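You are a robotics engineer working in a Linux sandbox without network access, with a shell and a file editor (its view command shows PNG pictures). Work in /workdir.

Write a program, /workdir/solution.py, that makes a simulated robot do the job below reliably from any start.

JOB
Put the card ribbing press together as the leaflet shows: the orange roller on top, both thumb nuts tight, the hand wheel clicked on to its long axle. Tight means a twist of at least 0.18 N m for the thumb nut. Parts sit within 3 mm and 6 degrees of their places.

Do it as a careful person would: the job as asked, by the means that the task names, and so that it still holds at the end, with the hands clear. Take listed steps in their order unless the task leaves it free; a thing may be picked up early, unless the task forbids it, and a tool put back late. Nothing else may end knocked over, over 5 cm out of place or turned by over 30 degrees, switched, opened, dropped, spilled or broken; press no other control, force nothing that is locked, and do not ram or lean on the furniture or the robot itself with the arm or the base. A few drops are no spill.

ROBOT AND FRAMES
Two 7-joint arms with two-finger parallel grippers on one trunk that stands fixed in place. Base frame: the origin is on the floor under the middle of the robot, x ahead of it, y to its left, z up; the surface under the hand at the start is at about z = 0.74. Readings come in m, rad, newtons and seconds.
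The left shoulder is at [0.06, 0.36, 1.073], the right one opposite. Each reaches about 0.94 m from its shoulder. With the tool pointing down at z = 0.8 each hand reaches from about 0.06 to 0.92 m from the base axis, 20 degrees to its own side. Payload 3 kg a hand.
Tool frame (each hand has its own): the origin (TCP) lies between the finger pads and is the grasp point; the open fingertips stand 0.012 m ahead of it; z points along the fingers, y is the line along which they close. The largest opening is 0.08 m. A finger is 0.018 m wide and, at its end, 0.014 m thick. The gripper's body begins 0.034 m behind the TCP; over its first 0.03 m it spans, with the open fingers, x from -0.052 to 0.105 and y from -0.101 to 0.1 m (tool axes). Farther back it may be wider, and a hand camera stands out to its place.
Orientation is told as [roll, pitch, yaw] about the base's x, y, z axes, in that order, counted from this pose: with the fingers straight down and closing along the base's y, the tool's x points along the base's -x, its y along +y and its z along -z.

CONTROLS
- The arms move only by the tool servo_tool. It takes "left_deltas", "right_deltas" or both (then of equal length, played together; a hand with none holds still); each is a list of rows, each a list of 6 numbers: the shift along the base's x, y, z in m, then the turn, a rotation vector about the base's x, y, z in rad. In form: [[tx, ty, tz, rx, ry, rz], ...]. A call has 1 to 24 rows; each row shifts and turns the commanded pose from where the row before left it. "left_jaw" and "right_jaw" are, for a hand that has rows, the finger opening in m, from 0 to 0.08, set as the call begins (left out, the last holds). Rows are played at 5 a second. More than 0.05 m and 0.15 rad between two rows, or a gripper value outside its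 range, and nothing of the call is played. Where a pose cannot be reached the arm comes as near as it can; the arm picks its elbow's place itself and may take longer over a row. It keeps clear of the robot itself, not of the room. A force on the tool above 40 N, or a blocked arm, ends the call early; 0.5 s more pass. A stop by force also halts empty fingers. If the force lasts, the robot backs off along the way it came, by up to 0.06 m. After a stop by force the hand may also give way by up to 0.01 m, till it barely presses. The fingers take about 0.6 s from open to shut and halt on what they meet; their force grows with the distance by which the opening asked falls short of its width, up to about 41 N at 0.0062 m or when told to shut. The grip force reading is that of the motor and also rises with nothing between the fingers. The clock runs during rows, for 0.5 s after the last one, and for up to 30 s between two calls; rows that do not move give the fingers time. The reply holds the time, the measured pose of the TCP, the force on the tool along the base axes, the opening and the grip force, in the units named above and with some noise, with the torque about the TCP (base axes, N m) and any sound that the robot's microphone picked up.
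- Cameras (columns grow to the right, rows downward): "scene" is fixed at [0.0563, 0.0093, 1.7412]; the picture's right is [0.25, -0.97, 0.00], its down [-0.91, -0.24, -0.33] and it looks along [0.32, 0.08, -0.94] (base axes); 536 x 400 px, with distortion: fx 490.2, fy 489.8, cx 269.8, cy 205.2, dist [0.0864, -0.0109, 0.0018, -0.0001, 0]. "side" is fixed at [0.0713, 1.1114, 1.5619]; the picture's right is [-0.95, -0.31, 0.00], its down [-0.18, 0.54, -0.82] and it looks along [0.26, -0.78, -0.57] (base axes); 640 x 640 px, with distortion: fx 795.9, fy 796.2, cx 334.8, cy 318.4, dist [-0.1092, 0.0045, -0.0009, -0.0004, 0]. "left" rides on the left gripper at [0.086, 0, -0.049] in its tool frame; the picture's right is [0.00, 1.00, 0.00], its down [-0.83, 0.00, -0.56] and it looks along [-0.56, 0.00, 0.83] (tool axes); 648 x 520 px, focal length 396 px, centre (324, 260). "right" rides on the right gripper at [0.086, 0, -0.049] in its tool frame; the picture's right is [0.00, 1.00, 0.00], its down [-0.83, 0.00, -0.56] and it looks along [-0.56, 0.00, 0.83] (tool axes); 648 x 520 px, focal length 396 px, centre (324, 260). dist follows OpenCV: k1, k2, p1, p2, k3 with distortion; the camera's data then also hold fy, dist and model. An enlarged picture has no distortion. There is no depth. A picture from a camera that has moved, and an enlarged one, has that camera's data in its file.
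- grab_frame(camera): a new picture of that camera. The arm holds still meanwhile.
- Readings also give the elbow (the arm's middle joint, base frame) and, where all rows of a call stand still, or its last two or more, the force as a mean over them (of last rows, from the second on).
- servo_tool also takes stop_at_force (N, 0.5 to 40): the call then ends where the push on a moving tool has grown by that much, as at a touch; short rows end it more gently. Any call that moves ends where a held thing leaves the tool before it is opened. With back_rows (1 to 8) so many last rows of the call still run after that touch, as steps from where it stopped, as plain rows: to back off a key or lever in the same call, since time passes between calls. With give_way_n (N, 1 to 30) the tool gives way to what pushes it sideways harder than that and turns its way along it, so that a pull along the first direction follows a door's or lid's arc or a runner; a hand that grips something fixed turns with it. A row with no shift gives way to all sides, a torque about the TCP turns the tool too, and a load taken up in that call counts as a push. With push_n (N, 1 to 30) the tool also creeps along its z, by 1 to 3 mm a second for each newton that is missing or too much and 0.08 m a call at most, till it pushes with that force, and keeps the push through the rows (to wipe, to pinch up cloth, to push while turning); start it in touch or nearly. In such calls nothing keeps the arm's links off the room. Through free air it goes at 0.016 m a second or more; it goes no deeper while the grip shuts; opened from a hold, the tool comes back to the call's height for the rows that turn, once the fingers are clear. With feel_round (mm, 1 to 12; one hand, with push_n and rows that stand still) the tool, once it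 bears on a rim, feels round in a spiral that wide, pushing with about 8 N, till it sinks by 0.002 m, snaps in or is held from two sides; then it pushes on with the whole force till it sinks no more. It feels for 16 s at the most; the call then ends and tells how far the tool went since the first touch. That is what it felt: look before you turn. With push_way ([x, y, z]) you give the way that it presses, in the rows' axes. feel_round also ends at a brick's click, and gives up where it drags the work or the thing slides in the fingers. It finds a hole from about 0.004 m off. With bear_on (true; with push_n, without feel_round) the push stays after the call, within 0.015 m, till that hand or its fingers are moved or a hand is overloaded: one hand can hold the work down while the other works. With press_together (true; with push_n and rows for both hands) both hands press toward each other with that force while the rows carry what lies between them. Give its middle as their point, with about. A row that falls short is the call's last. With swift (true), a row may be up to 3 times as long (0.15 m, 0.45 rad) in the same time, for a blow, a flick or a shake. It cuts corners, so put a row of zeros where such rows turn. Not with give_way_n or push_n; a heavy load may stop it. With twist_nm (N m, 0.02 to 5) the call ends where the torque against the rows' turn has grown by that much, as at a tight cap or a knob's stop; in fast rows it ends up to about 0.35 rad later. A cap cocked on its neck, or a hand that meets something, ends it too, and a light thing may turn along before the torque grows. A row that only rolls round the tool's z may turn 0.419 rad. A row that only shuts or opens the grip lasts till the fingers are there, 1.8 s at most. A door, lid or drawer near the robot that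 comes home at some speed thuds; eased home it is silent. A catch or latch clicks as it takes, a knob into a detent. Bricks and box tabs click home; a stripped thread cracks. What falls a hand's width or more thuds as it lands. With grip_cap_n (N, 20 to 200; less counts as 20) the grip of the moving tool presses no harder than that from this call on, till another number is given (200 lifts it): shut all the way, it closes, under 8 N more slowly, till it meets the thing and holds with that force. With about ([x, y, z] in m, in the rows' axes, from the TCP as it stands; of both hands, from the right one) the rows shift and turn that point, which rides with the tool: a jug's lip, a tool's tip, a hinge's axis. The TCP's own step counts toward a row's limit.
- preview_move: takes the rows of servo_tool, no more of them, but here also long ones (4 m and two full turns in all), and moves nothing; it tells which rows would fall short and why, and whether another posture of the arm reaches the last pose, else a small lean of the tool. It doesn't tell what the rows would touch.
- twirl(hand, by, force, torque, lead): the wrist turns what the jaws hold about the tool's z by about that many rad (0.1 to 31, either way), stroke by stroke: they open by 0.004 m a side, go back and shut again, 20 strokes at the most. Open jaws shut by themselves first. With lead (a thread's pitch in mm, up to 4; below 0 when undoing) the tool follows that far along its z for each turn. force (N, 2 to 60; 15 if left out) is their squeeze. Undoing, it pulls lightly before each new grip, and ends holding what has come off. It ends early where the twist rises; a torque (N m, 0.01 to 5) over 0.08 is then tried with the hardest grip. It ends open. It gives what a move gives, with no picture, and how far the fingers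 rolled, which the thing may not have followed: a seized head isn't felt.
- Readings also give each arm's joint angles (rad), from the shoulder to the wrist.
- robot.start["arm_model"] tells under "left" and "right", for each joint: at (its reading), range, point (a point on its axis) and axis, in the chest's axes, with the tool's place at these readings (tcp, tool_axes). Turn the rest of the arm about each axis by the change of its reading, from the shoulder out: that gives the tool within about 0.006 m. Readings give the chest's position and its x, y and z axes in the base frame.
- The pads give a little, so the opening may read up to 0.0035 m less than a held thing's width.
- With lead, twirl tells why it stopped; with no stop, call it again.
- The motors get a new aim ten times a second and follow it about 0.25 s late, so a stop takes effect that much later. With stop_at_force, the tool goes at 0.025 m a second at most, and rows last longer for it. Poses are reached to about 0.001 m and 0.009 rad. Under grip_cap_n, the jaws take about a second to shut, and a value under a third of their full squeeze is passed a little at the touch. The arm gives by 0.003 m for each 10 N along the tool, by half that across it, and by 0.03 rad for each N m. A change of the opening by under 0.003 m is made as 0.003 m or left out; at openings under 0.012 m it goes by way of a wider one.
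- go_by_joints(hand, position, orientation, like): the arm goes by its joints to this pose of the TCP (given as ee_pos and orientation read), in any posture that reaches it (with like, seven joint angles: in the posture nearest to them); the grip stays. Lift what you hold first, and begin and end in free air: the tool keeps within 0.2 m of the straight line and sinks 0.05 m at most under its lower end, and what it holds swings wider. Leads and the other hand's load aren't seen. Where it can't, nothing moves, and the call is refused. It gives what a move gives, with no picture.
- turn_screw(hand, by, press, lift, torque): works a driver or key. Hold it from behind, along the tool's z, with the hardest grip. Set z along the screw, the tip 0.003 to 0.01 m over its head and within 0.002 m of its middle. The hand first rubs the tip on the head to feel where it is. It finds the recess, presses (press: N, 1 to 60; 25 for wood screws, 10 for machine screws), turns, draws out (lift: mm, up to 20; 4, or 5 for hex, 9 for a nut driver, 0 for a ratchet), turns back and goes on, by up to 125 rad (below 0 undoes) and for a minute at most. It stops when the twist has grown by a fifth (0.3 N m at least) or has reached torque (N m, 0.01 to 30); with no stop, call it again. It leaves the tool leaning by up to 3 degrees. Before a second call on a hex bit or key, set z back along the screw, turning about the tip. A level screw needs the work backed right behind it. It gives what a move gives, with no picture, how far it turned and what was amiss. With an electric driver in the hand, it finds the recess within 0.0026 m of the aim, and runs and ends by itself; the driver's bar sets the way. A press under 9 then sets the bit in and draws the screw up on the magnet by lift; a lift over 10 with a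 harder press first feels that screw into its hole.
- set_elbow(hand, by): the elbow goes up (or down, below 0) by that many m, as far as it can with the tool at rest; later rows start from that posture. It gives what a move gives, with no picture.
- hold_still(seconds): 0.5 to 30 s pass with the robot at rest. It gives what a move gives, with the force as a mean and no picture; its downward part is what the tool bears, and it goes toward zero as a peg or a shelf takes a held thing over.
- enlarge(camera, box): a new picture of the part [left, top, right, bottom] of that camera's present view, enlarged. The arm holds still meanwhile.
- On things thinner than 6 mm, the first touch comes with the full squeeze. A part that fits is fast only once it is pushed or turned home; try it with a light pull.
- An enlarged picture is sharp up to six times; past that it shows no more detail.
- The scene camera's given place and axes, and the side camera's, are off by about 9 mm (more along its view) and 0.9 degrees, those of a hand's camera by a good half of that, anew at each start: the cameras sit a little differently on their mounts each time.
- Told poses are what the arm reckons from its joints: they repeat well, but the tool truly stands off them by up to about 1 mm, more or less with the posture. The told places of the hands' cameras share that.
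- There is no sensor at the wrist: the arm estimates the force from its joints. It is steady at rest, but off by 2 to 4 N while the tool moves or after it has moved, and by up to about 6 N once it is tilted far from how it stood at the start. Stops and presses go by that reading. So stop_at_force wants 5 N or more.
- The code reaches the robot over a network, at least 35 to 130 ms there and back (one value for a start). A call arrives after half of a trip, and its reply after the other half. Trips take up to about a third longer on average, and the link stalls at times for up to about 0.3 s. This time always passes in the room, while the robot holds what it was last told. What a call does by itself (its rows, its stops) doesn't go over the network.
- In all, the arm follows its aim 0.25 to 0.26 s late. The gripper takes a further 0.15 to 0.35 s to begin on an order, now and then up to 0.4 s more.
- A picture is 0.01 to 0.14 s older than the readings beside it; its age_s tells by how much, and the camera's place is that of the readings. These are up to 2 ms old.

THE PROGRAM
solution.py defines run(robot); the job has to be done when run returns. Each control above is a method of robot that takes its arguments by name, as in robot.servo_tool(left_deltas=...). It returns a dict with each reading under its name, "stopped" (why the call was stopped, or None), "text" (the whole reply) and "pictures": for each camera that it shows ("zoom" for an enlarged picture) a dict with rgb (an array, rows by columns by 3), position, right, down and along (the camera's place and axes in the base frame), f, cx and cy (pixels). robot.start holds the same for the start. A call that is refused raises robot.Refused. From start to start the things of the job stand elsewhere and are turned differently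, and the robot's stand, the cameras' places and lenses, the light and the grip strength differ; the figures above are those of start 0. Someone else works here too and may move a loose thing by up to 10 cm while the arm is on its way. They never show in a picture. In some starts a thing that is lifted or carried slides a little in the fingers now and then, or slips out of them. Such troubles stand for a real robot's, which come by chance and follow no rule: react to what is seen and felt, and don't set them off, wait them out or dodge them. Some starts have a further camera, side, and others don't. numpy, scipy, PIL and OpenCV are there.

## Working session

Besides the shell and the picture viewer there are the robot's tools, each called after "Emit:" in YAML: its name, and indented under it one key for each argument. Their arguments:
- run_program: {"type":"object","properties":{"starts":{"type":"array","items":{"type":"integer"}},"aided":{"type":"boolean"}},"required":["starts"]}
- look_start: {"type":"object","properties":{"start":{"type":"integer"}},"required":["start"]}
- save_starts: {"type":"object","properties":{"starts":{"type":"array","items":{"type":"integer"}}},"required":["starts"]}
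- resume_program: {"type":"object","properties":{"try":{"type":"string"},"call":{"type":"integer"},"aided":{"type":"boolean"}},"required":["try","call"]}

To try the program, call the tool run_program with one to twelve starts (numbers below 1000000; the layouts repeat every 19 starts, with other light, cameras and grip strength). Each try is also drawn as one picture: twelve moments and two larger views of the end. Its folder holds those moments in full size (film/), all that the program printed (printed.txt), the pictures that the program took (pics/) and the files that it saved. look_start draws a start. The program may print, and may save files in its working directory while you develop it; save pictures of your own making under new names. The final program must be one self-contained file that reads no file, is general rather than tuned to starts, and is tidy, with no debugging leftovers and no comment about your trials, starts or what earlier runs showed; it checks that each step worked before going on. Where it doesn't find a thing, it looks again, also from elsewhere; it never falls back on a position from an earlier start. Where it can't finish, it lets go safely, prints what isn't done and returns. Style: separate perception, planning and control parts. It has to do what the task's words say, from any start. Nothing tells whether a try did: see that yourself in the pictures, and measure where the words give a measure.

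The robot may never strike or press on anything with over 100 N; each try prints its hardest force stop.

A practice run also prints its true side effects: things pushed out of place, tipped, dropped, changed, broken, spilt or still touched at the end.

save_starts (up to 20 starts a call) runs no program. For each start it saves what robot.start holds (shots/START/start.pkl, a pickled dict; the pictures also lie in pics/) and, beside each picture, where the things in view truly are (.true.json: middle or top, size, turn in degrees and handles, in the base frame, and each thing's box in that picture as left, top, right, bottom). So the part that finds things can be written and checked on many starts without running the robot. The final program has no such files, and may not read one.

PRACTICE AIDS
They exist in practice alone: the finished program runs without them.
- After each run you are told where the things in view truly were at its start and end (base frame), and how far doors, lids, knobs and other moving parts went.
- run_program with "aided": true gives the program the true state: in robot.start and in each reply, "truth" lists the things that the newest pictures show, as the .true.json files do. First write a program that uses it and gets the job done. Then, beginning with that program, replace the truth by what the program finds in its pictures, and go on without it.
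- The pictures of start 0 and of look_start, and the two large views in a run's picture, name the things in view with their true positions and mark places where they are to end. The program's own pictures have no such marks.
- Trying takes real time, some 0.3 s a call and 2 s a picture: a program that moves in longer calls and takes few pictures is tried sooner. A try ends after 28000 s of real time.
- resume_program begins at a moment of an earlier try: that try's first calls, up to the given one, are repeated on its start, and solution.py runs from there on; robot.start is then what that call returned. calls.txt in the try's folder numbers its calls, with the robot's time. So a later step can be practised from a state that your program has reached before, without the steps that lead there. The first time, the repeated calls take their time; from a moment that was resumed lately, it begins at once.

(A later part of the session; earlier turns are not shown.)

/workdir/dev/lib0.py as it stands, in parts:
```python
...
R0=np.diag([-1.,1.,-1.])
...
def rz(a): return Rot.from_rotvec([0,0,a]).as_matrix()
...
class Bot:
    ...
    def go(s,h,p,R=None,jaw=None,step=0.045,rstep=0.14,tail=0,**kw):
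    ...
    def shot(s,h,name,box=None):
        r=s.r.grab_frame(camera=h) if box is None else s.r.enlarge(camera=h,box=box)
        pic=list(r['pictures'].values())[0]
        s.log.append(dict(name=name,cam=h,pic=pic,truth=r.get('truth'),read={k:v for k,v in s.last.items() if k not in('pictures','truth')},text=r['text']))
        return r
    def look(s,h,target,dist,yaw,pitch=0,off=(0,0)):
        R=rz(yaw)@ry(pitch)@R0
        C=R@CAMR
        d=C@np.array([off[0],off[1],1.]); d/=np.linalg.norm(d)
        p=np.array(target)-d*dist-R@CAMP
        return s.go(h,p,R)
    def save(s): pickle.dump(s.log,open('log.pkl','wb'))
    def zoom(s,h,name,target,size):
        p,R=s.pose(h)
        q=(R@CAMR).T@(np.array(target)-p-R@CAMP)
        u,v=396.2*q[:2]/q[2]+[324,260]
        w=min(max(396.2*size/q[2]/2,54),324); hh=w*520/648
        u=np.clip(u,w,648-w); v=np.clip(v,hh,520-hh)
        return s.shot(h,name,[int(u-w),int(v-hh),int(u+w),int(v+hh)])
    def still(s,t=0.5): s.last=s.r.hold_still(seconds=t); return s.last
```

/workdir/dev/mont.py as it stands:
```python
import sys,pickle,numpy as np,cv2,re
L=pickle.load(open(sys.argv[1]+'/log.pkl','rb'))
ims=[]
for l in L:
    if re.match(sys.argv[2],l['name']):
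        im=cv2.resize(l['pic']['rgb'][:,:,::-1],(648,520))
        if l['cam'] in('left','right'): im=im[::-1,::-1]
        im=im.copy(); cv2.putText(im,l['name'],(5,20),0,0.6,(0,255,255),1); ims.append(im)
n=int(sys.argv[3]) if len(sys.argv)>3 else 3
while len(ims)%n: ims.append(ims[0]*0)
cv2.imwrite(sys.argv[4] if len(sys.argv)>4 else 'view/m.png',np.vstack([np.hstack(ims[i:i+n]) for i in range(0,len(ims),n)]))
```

Emit:
run_program:
  starts: [0]
  aided: true

```text
start 0: the program ran to its end; ended at 157 s after 131 calls; force stops 0; side effects: none; picture: runs/003_start0/film.png
truly, at the start (base frame, m): press frame middle [0.484, 0.109, 0.802], turned -89.0 degrees; bearing block middle [0.569, 0.462, 0.763], turned 138.0 degrees; bearing block middle [0.277, 0.354, 0.763], turned 74.0 degrees; bearing block middle [0.582, 0.235, 0.763], turned -116.0 degrees; bearing block middle [0.272, 0.304, 0.763], turned 57.0 degrees; ribbed roller middle [0.364, 0.376, 0.765], turned 0.0 degrees; ribbed roller middle [0.374, -0.173, 0.765], turned 6.0 degrees; feed platform middle [0.456, 0.443, 0.777], turned -16.0 degrees; feed platform middle [0.586, -0.174, 0.777], turned 17.0 degrees; top plate middle [0.352, 0.037, 0.756], turned 89.0 degrees; thumb nut middle [0.362, 0.251, 0.755], turned 39.0 degrees; thumb nut middle [0.277, 0.097, 0.755], turned -109.0 degrees; hand wheel middle [0.46, -0.222, 0.776], turned -92.0 degrees; black project board middle [0.424, 0.107, 0.751], turned -89.0 degrees; ribbing press leaflet middle [0.765, 0.145, 0.873], turned -87.0 degrees; folded teal t-shirt middle [0.595, -0.482, 0.771], turned -89.0 degrees
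truly, at the end (base frame, m): press frame middle [0.484, 0.109, 0.802], turned -89.0 degrees; bearing block middle [0.569, 0.462, 0.763], turned 138.0 degrees; bearing block middle [0.277, 0.354, 0.763], turned 74.0 degrees; bearing block middle [0.582, 0.235, 0.763], turned -116.0 degrees; bearing block middle [0.272, 0.304, 0.763], turned 57.0 degrees; ribbed roller middle [0.364, 0.376, 0.765], turned 0.0 degrees; ribbed roller middle [0.374, -0.173, 0.765], turned 6.0 degrees; feed platform middle [0.456, 0.443, 0.777], turned -16.0 degrees; feed platform middle [0.586, -0.174, 0.777], turned 17.0 degrees; top plate middle [0.352, 0.037, 0.756], turned 89.0 degrees; thumb nut middle [0.362, 0.251, 0.755], turned 39.0 degrees; thumb nut middle [0.277, 0.097, 0.755], turned -109.0 degrees; hand wheel middle [0.46, -0.222, 0.776], turned -92.0 degrees; black project board middle [0.424, 0.107, 0.751], turned -89.0 degrees; ribbing press leaflet middle [0.765, 0.145, 0.873], turned -87.0 degrees
 -35 [0.4956, 0.5824, 0.9245] [0.298, 0.52, -0.997, 2.016, 0.719, 1.503, -2.908] 3.1
plat -60 -30 [0.3898, 0.5578, 0.9348] [0.323, -0.377, -1.073, 2.709, 0.278, 0.737, -1.967] 2.6
plat -16 -20 [0.358, 0.4714, 0.9552] [-0.923, -0.763, 0.651, 3.032, 1.058, 0.75, -1.44] 2.4
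plat 30 -20 [0.3617, 0.4479, 0.9561] [-1.325, -1.578, 1.236, 3.033, 1.571, 1.503, -1.26] 1.9
plat 74 -35 [0.3641, 0.446, 0.9554] [-1.309, -1.566, 1.243, 3.03, 1.571, 1.48, -1.227] 1.8
grey 74 -20 [0.3647, 0.4434, 0.9555] [-1.292, -1.573, 1.248, 3.032, 1.573, 1.473, -1.187] 1.8
grey 0 25 [0.418, 0.3766, 0.9653] [-1.592, -1.272, 1.368, 2.402, 0.885, 1.765, -0.887] 2.5
grey 0 0 [0.3289, 0.376, 0.968] [-1.089, -1.489, 1.114, 2.941, 1.105, 1.58, -0.906] 2.3
grey -60 -20 [0.3125, 0.4643, 0.9441] [-1.396, -0.998, 0.915, 2.985, 1.112, 1.347, -2.396] 2.9
grey -90 -30 [0.3646, 0.5087, 0.9241] [-1.777, -0.419, 1.147, 2.648, 0.808, 1.244, -2.805] 2.1
nut -90 25 [0.3617, 0.196, 0.8736] [-0.752, -1.257, 1.635, 2.655, 1.012, 1.187, -1.653] 2.8
nut -90 -20 [0.3621, 0.2953, 0.8789] [-1.049, -0.834, 1.302, 2.906, 1.388, 1.18, -2.47] 2.7
nut -20 0 [0.3613, 0.2517, 0.8863] [-0.82, -1.131, 1.438, 2.857, 1.314, 1.182, -0.859] 2.9
orange 0 25 [0.428, -0.1737, 0.9647] [0.281, -0.023, 0.117, 2.347, 0.178, 1.229, 0.304] 2.8
orange 0 0 [0.3393, -0.1725, 0.9674] [0.368, -0.515, 0.25, 2.862, 0.171, 0.791, 0.464] 2.5
orange 60 -20 [0.3276, -0.2389, 0.951] [-0.682, -1.719, 1.239, 3.032, 1.529, 1.728, -1.314] 3.3
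orange 90 -30 [0.3731, -0.3054, 0.9232] [-1.309, -1.22, 1.271, 2.843, 1.456, 1.766, -2.592] 2.4
wheel 90 -35 [0.4604, -0.3417, 0.9079] [-1.73, -1.077, 1.478, 2.552, 1.48, 1.765, -2.695] 2.0
wheel 45 -20 [0.4028, -0.2791, 0.9339] [-0.995, -1.408, 1.319, 2.906, 1.646, 1.471, -1.588] 2.4
wheel 0 25 [0.5135, -0.2226, 0.9455] [-1.62, -1.246, 1.522, 2.025, 1.047, 1.862, -0.513] 2.6
wheel 0 -10 [0.4082, -0.222, 0.9456] [-0.805, -1.22, 1.332, 2.768, 1.304, 1.171, -0.456] 2.5
wheel -45 -10 [0.4217, -0.1849, 0.9449] [-0.867, -1.339, 1.403, 2.616, 1.232, 1.292, 0.449] 2.6
wheel -90 -25 [0.4601, -0.1268, 0.927] [-1.066, -1.45, 1.524, 2.243, 1.021, 1.466, 1.436] 2.2
plate 0 25 [0.4064, 0.0364, 0.9555] [-1.257, -1.59, 1.33, 1.906, 1.499, 2.236, -0.03] 3.0
plate 0 -20 [0.3463, 0.0373, 0.948] [-0.878, -1.646, 1.332, 2.22, 1.494, 1.943, 0.044] 1.9
plate 60 -20 [0.3463, 0.0373, 0.948] [-0.878, -1.646, 1.332, 2.22, 1.494, 1.943, 0.044] 1.6
plate 90 -25 [0.3463, 0.0373, 0.948] [-0.878, -1.646, 1.332, 2.22, 1.494, 1.943, 0.044] 1.8
```

```bash
cd /workdir; head -16 runs/003_start0/printed.txt; python3 dev/mont.py runs/003_start0 'frame|block_-26_25' 3 view/m1.png; python3 dev/mont.py runs/003_start0 'block_-26_-|block_-70|block_-116|plat_-106|plat_-60|plat_-16|nut_-90_-20' 3 view/m2.png;  python3 dev/mont.py runs/003_start0 'wheel_(90|45|0_25|-45|-90)|oend$|orange_0_0|grey_0_0|plate_0_-20' 3 view/m3.png
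```

```text
frame 0 25 [0.5369, 0.1094, 1.0395] [0.215, 0.248, 0.223, 1.794, 0.129, 1.501, 0.408] 2.7
frame 0 -10 [0.3859, 0.1083, 1.0242] [0.325, -0.447, 0.372, 2.67, 0.075, 0.757, 0.62] 2.6
frame -45 -10 [0.414, 0.1786, 1.0254] [0.466, -0.485, -0.009, 2.733, 0.079, 0.728, -0.377] 2.5
frame -90 -20 [0.4842, 0.2481, 1.0043] [0.677, -0.295, -0.517, 2.574, 0.288, 0.778, -1.595] 2.3
frame -90 25 [0.4838, 0.0554, 1.0386] [0.785, 0.127, -0.051, 1.97, -0.319, 1.363, -0.723] 2.0
frame -135 0 [0.525, 0.149, 1.0382] [0.627, -0.077, -0.197, 2.248, -0.021, 0.965, -1.913] 2.5
frame -180 15 [0.4746, 0.1089, 1.0451] [0.75, -0.253, -0.173, 2.48, -0.29, 0.716, -2.365] 2.3
frame -90 0 [0.4844, 0.1657, 1.038] [0.555, -0.202, -0.124, 2.388, -0.024, 0.956, -1.121] 2.9
block -26 25 [0.6309, 0.2102, 0.9012] [0.48, 0.59, -0.239, 1.646, 0.047, 1.351, -0.225] 2.8
block -26 -15 [0.5389, 0.2561, 0.9051] [0.443, 0.058, -0.206, 2.592, 0.274, 0.241, -0.473] 2.6
block -70 -15 [0.5663, 0.2794, 0.9055] [0.272, 0.134, -0.136, 2.412, 0.511, 0.529, -1.517] 2.4
block -116 -15 [0.603, 0.2775, 0.9052] [0.176, 0.284, -0.084, 2.14, 0.36, 0.845, -2.182] 2.4
block -116 25 [0.5581, 0.1857, 0.9019] [0.691, 0.225, -0.269, 2.281, -0.585, 0.721, -1.14] 2.2
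plat -106 25 [0.4407, 0.3908, 0.976] [0.454, -0.415, -0.415, 2.756, -0.834, 0.855, -1.196] 2.5
plat -106 -35 [0.4956, 0.5824, 0.9245] [0.298, 0.52, -0.997, 2.016, 0.719, 1.503, -2.908] 3.1
plat -60 -30 [0.3898, 0.5578, 0.9348] [0.323, -0.377, -1.073, 2.709, 0.278, 0.737, -1.967] 2.6
```

View /workdir/view/m1.png

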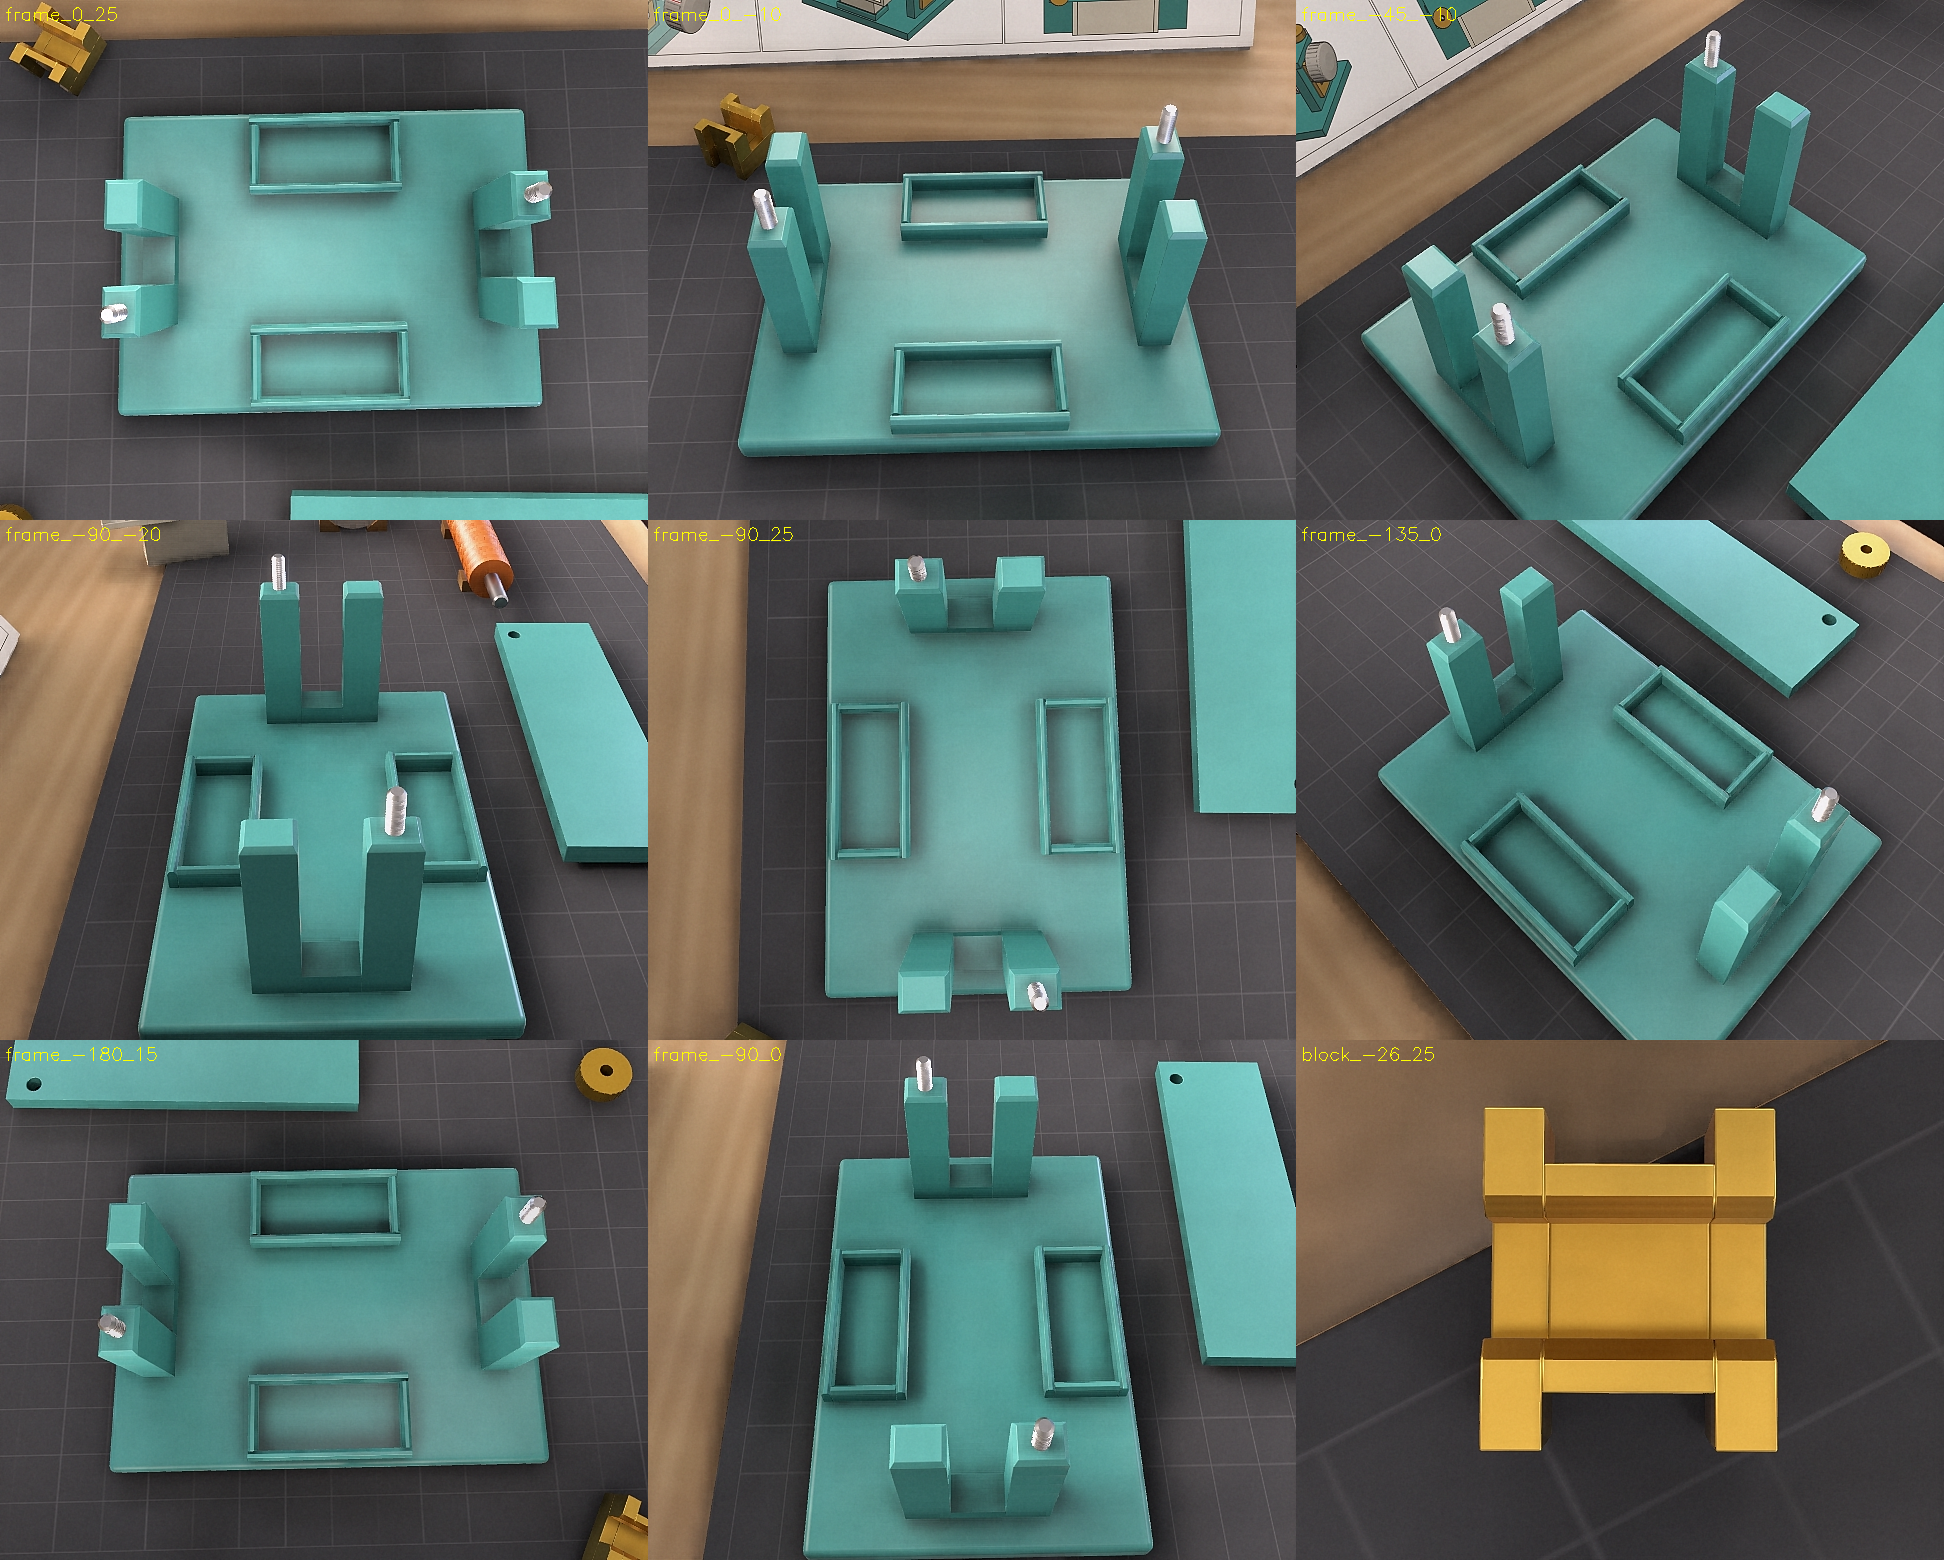

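View /workdir/view/m2.png

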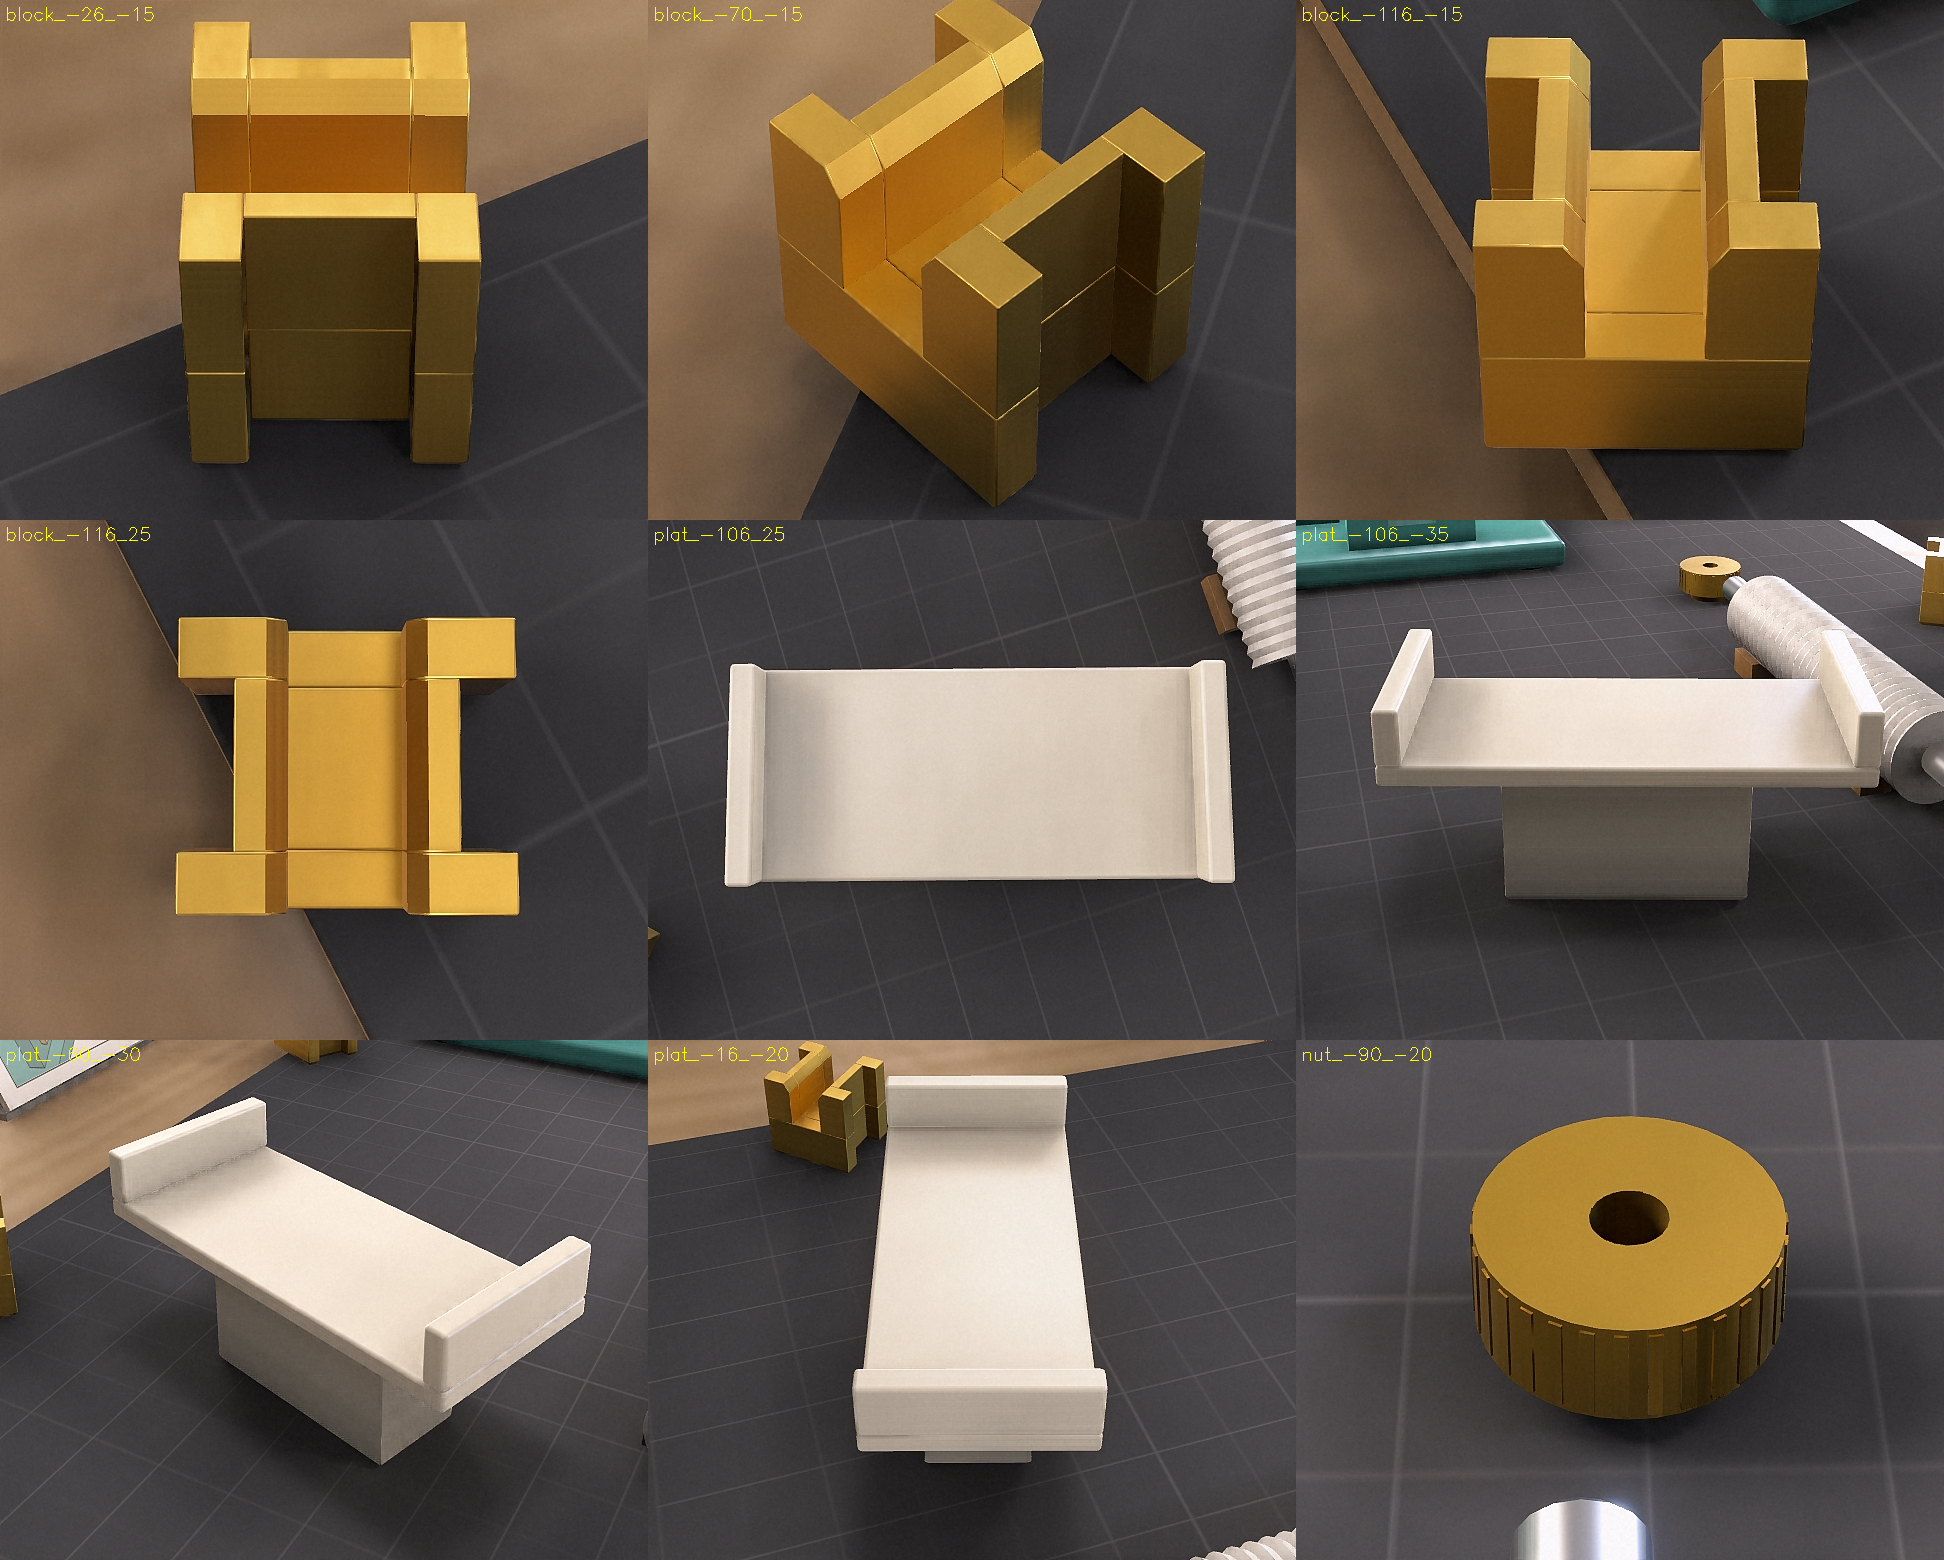

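View /workdir/view/m3.png

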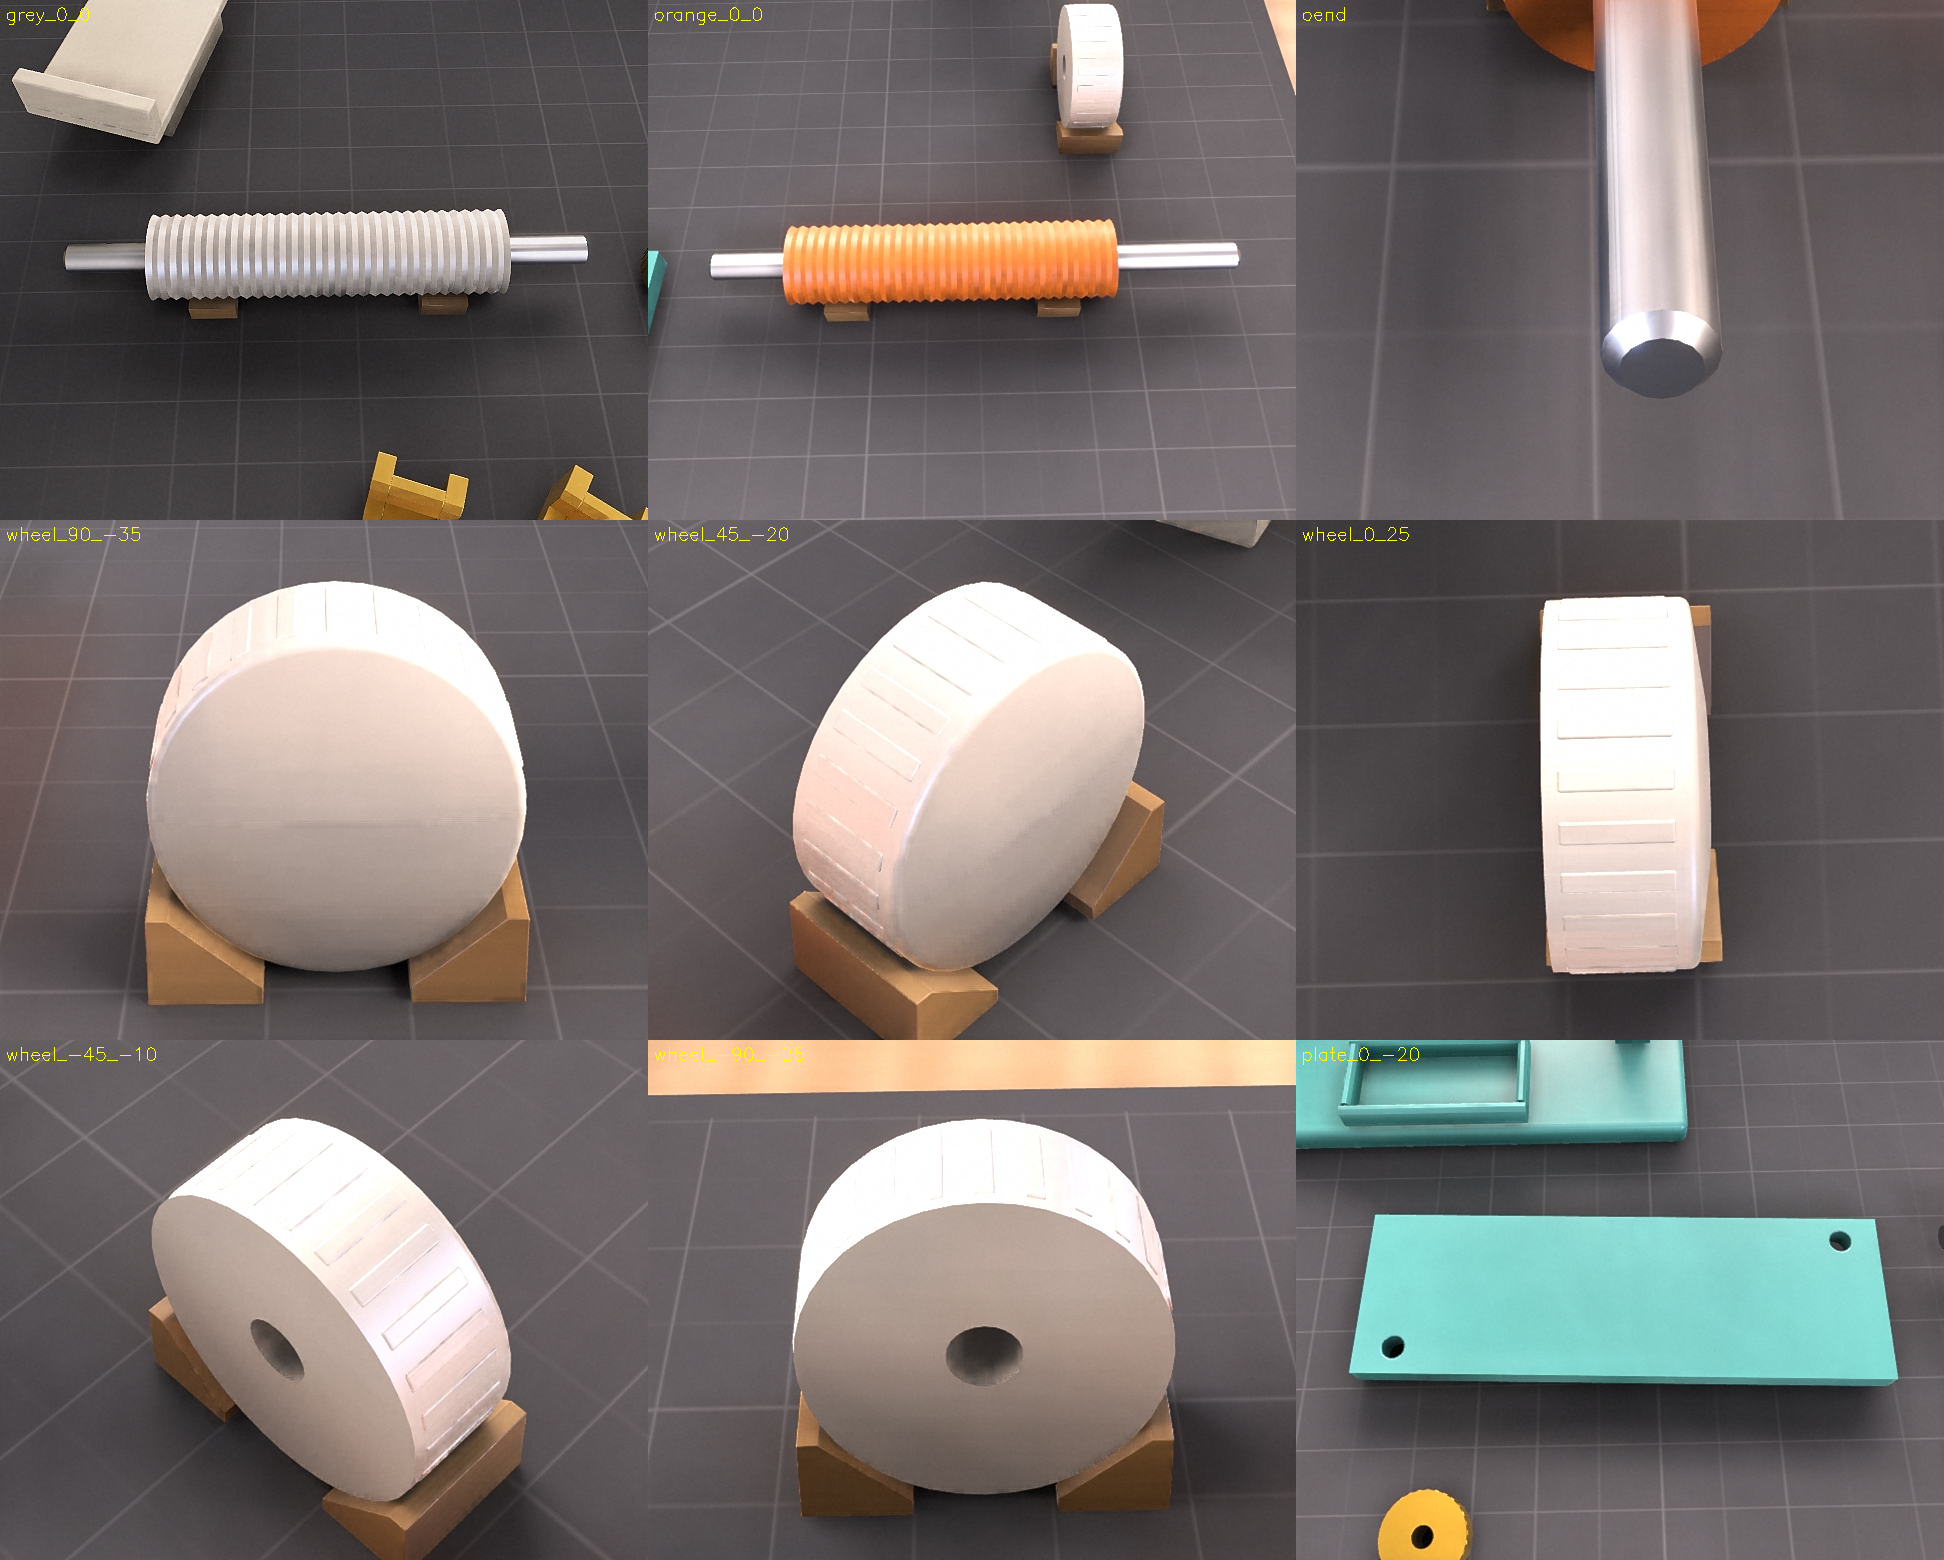

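```bash
cd /workdir; cat dev/lib0.py > solution.py; cat >> solution.py <<'E'
def proj(pic,P):
    q=np.array([pic['right'],pic['down'],pic['along']])@(np.array(P)-pic['position'])
    return pic['f']*q[:2]/q[2]+[pic['cx'],pic['cy']]
def run(robot):
    b=Bot(robot)
    b.go('right',[0.5,-0.40,1.1])
    for jaw in (0.08,0.03,0.0):
        b.go('left',[0.46,0.30,0.83],rz(-1.57)@R0,jaw=jaw,tail=8); b.still(1)
        b.shot('left',f'fing{jaw}')
        if jaw==0.08:
            b.shot('left',f'fingL',[40,370,200,498]); b.shot('left',f'fingR',[450,370,610,498])
        if jaw==0.03: b.shot('left',f'fingM',[190,305,458,520])
    b.go('left',[0.46,0.30,1.0])
    # look at the left hand with the right camera
    c=np.array([0.5,0.08,1.0])
    b.look('right',c+[0,0,0.05],0.40,np.radians(90),np.radians(-55),off=(0,0))
    for yaw in (-90,-45,0):
        b.go('left',c,rz(np.radians(yaw))@R0,jaw=0.08,tail=3); b.still(1)
        b.zoom('right',f'hand{yaw}',c+[0,0,0.07],0.34)
        b.zoom('right',f'handtip{yaw}',c+[0,0,0.02],0.12)
    # undersides of plate and nut
    b.go('left',[0.362,0.251,0.9],rz(-1.57)@R0,jaw=0.05)
    b.go('left',[0.362,0.251,0.762],step=0.02,tail=2)
    r=b.go('left',[0.362,0.251,0.762],jaw=0,tail=6); print(r['text'])
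    b.go('left',[0.362,0.251,0.9],step=0.02); b.still(1); b.shot('left','heldnut')
    b.go('left',c+[0,0,0.07]); b.still(1)
    b.zoom('right','nutside',c+[0,0,0.07],0.1)
    b.go('left',[0.362,0.251,0.9]); b.go('left',[0.362,0.251,0.7625],step=0.02,tail=2); b.go('left',[0.362,0.251,0.7625],jaw=0.05,tail=5);b.go('left',[0.362,0.251,0.95])
    b.go('left',[0.352,0.037,0.95],rz(np.radians(-91))@R0,jaw=0.08); r=b.still(1); print(r['text'])
    b.go('left',[0.352,0.037,0.9],tail=2); b.still(1); b.shot('left','overplate')
    b.go('left',[0.4,0.4,1.05])
    b.look('right',[0.352,0.037,0.756],0.30,np.radians(110),np.radians(-40),off=(0,0)); b.still(1)
    b.zoom('right','plateside',[0.352,0.037,0.756],0.15)
    b.save()
E
```

```text
(no output)
```

Emit:
run_program:
  starts: [0]
  aided: true

```text
start 0: the program ran to its end; ended at 72 s after 49 calls; force stops 0; side effects: none; picture: runs/004_start0/film.png
truly, at the start (base frame, m): press frame middle [0.484, 0.109, 0.802], turned -89.0 degrees; bearing block middle [0.569, 0.462, 0.763], turned 138.0 degrees; bearing block middle [0.277, 0.354, 0.763], turned 74.0 degrees; bearing block middle [0.582, 0.235, 0.763], turned -116.0 degrees; bearing block middle [0.272, 0.304, 0.763], turned 57.0 degrees; ribbed roller middle [0.364, 0.376, 0.765], turned 0.0 degrees; ribbed roller middle [0.374, -0.173, 0.765], turned 6.0 degrees; feed platform middle [0.456, 0.443, 0.777], turned -16.0 degrees; feed platform middle [0.586, -0.174, 0.777], turned 17.0 degrees; top plate middle [0.352, 0.037, 0.756], turned 89.0 degrees; thumb nut middle [0.362, 0.251, 0.755], turned 39.0 degrees; thumb nut middle [0.277, 0.097, 0.755], turned -109.0 degrees; hand wheel middle [0.46, -0.222, 0.776], turned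 -92.0 degrees; black project board middle [0.424, 0.107, 0.751], turned -89.0 degrees; ribbing press leaflet middle [0.765, 0.145, 0.873], turned -87.0 degrees; folded teal t-shirt middle [0.595, -0.482, 0.771], turned -89.0 degrees
truly, at the end (base frame, m): press frame middle [0.484, 0.109, 0.802], turned -89.0 degrees; bearing block middle [0.569, 0.462, 0.763], turned 138.0 degrees; bearing block middle [0.277, 0.354, 0.763], turned 74.0 degrees; bearing block middle [0.582, 0.235, 0.763], turned -116.0 degrees; bearing block middle [0.272, 0.304, 0.763], turned 57.0 degrees; ribbed roller middle [0.364, 0.376, 0.765], turned 0.0 degrees; ribbed roller middle [0.374, -0.173, 0.765], turned 4.0 degrees; feed platform middle [0.456, 0.443, 0.777], turned -16.0 degrees; feed platform middle [0.586, -0.174, 0.777], turned 17.0 degrees; top plate middle [0.352, 0.037, 0.756], turned 89.0 degrees; thumb nut middle [0.361, 0.251, 0.755], turned 40.0 degrees; thumb nut middle [0.277, 0.097, 0.755], turned -109.0 degrees; hand wheel middle [0.46, -0.222, 0.776], turned -94.0 degrees; black project board middle [0.424, 0.107, 0.751], turned -89.0 degrees; folded teal t-shirt middle [0.595, -0.482, 0.771], turned -89.0 degrees; folded teal t-shirt middle [0.598, -0.478, 0.75], turned -91.0 degrees
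time: 42.0
left_ee_pos: [0.3623, 0.251, 0.7624]
left_orientation: [-0.004, 0.004, -1.567]
left_wrist_force: [-0.8, 0.0, 1.2]
left_mean force: [-0.88, 0.04, 1.34]
left_ft_torque: [0.03, -0.16, 0.06]
left_opening: 0.0246
left_grasp_force: 40.8
left_joint angles: [0.356, 0.267, -0.003, 2.904, 0.023, -0.023, -1.236]
left_elbow: [0.2127, 0.303, 1.3562]
right_ee_pos: [0.499, -0.2307, 1.0976]
right_orientation: [-0.005, -0.96, 1.574]
right_wrist_force: [0.7, -0.2, -0.6]
right_mean force: [0.66, -0.2, -0.56]
right_ft_torque: [0.11, 0.05, -0.1]
right_opening: 0.0801
right_grasp_force: 0.2
right_joint angles: [0.82, -0.387, -0.785, 2.454, 0.813, 1.061, -1.957]
right_elbow: [0.058, -0.4481, 1.388]
left joints allow a turn about the tool's z of: [3.316, -4.189]
chest position: [-0.0001, 0.0002, 1.073]
chest axes: [[1.0, 0.0, 0.0], [0.0, 1.0, 0.0], [0.0, 0.0, 1.0]]
time: 61.7
left_ee_pos: [0.353, 0.0378, 0.9494]
left_orientation: [0.002, -0.002, -1.585]
left_wrist_force: [-0.6, -0.7, -0.2]
left_mean force: [-0.68, -0.63, -0.12]
left_ft_torque: [-0.07, -0.05, -0.04]
left_opening: 0.0796
left_grasp_force: 0.1
left_joint angles: [0.621, -0.145, 0.216, 2.585, 0.049, 0.696, -0.789]
left_elbow: [0.0768, 0.3259, 1.397]
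right_ee_pos: [0.499, -0.2306, 1.0976]
right_orientation: [-0.005, -0.96, 1.574]
right_wrist_force: [0.4, -1.5, -0.4]
right_mean force: [0.39, -1.48, -0.48]
right_ft_torque: [0.01, -0.2, -0.19]
right_opening: 0.0801
right_grasp_force: 0.0
right_joint angles: [0.82, -0.387, -0.785, 2.454, 0.813, 1.061, -1.957]
right_elbow: [0.058, -0.4481, 1.388]
chest position: [-0.0001, 0.0002, 1.073]
chest axes: [[1.0, 0.0, 0.0], [0.0, 1.0, 0.0], [0.0, 0.0, 1.0]]
```

```bash
cd /workdir; python3 dev/mont.py runs/004_start0 'fingL|fingM|hand-90|handtip-90|hand0|handtip0|handtip-45|heldnut|nutside|plateside|overplate|fing0.0$' 3 view/m1.png
```

```text
(no output)
```

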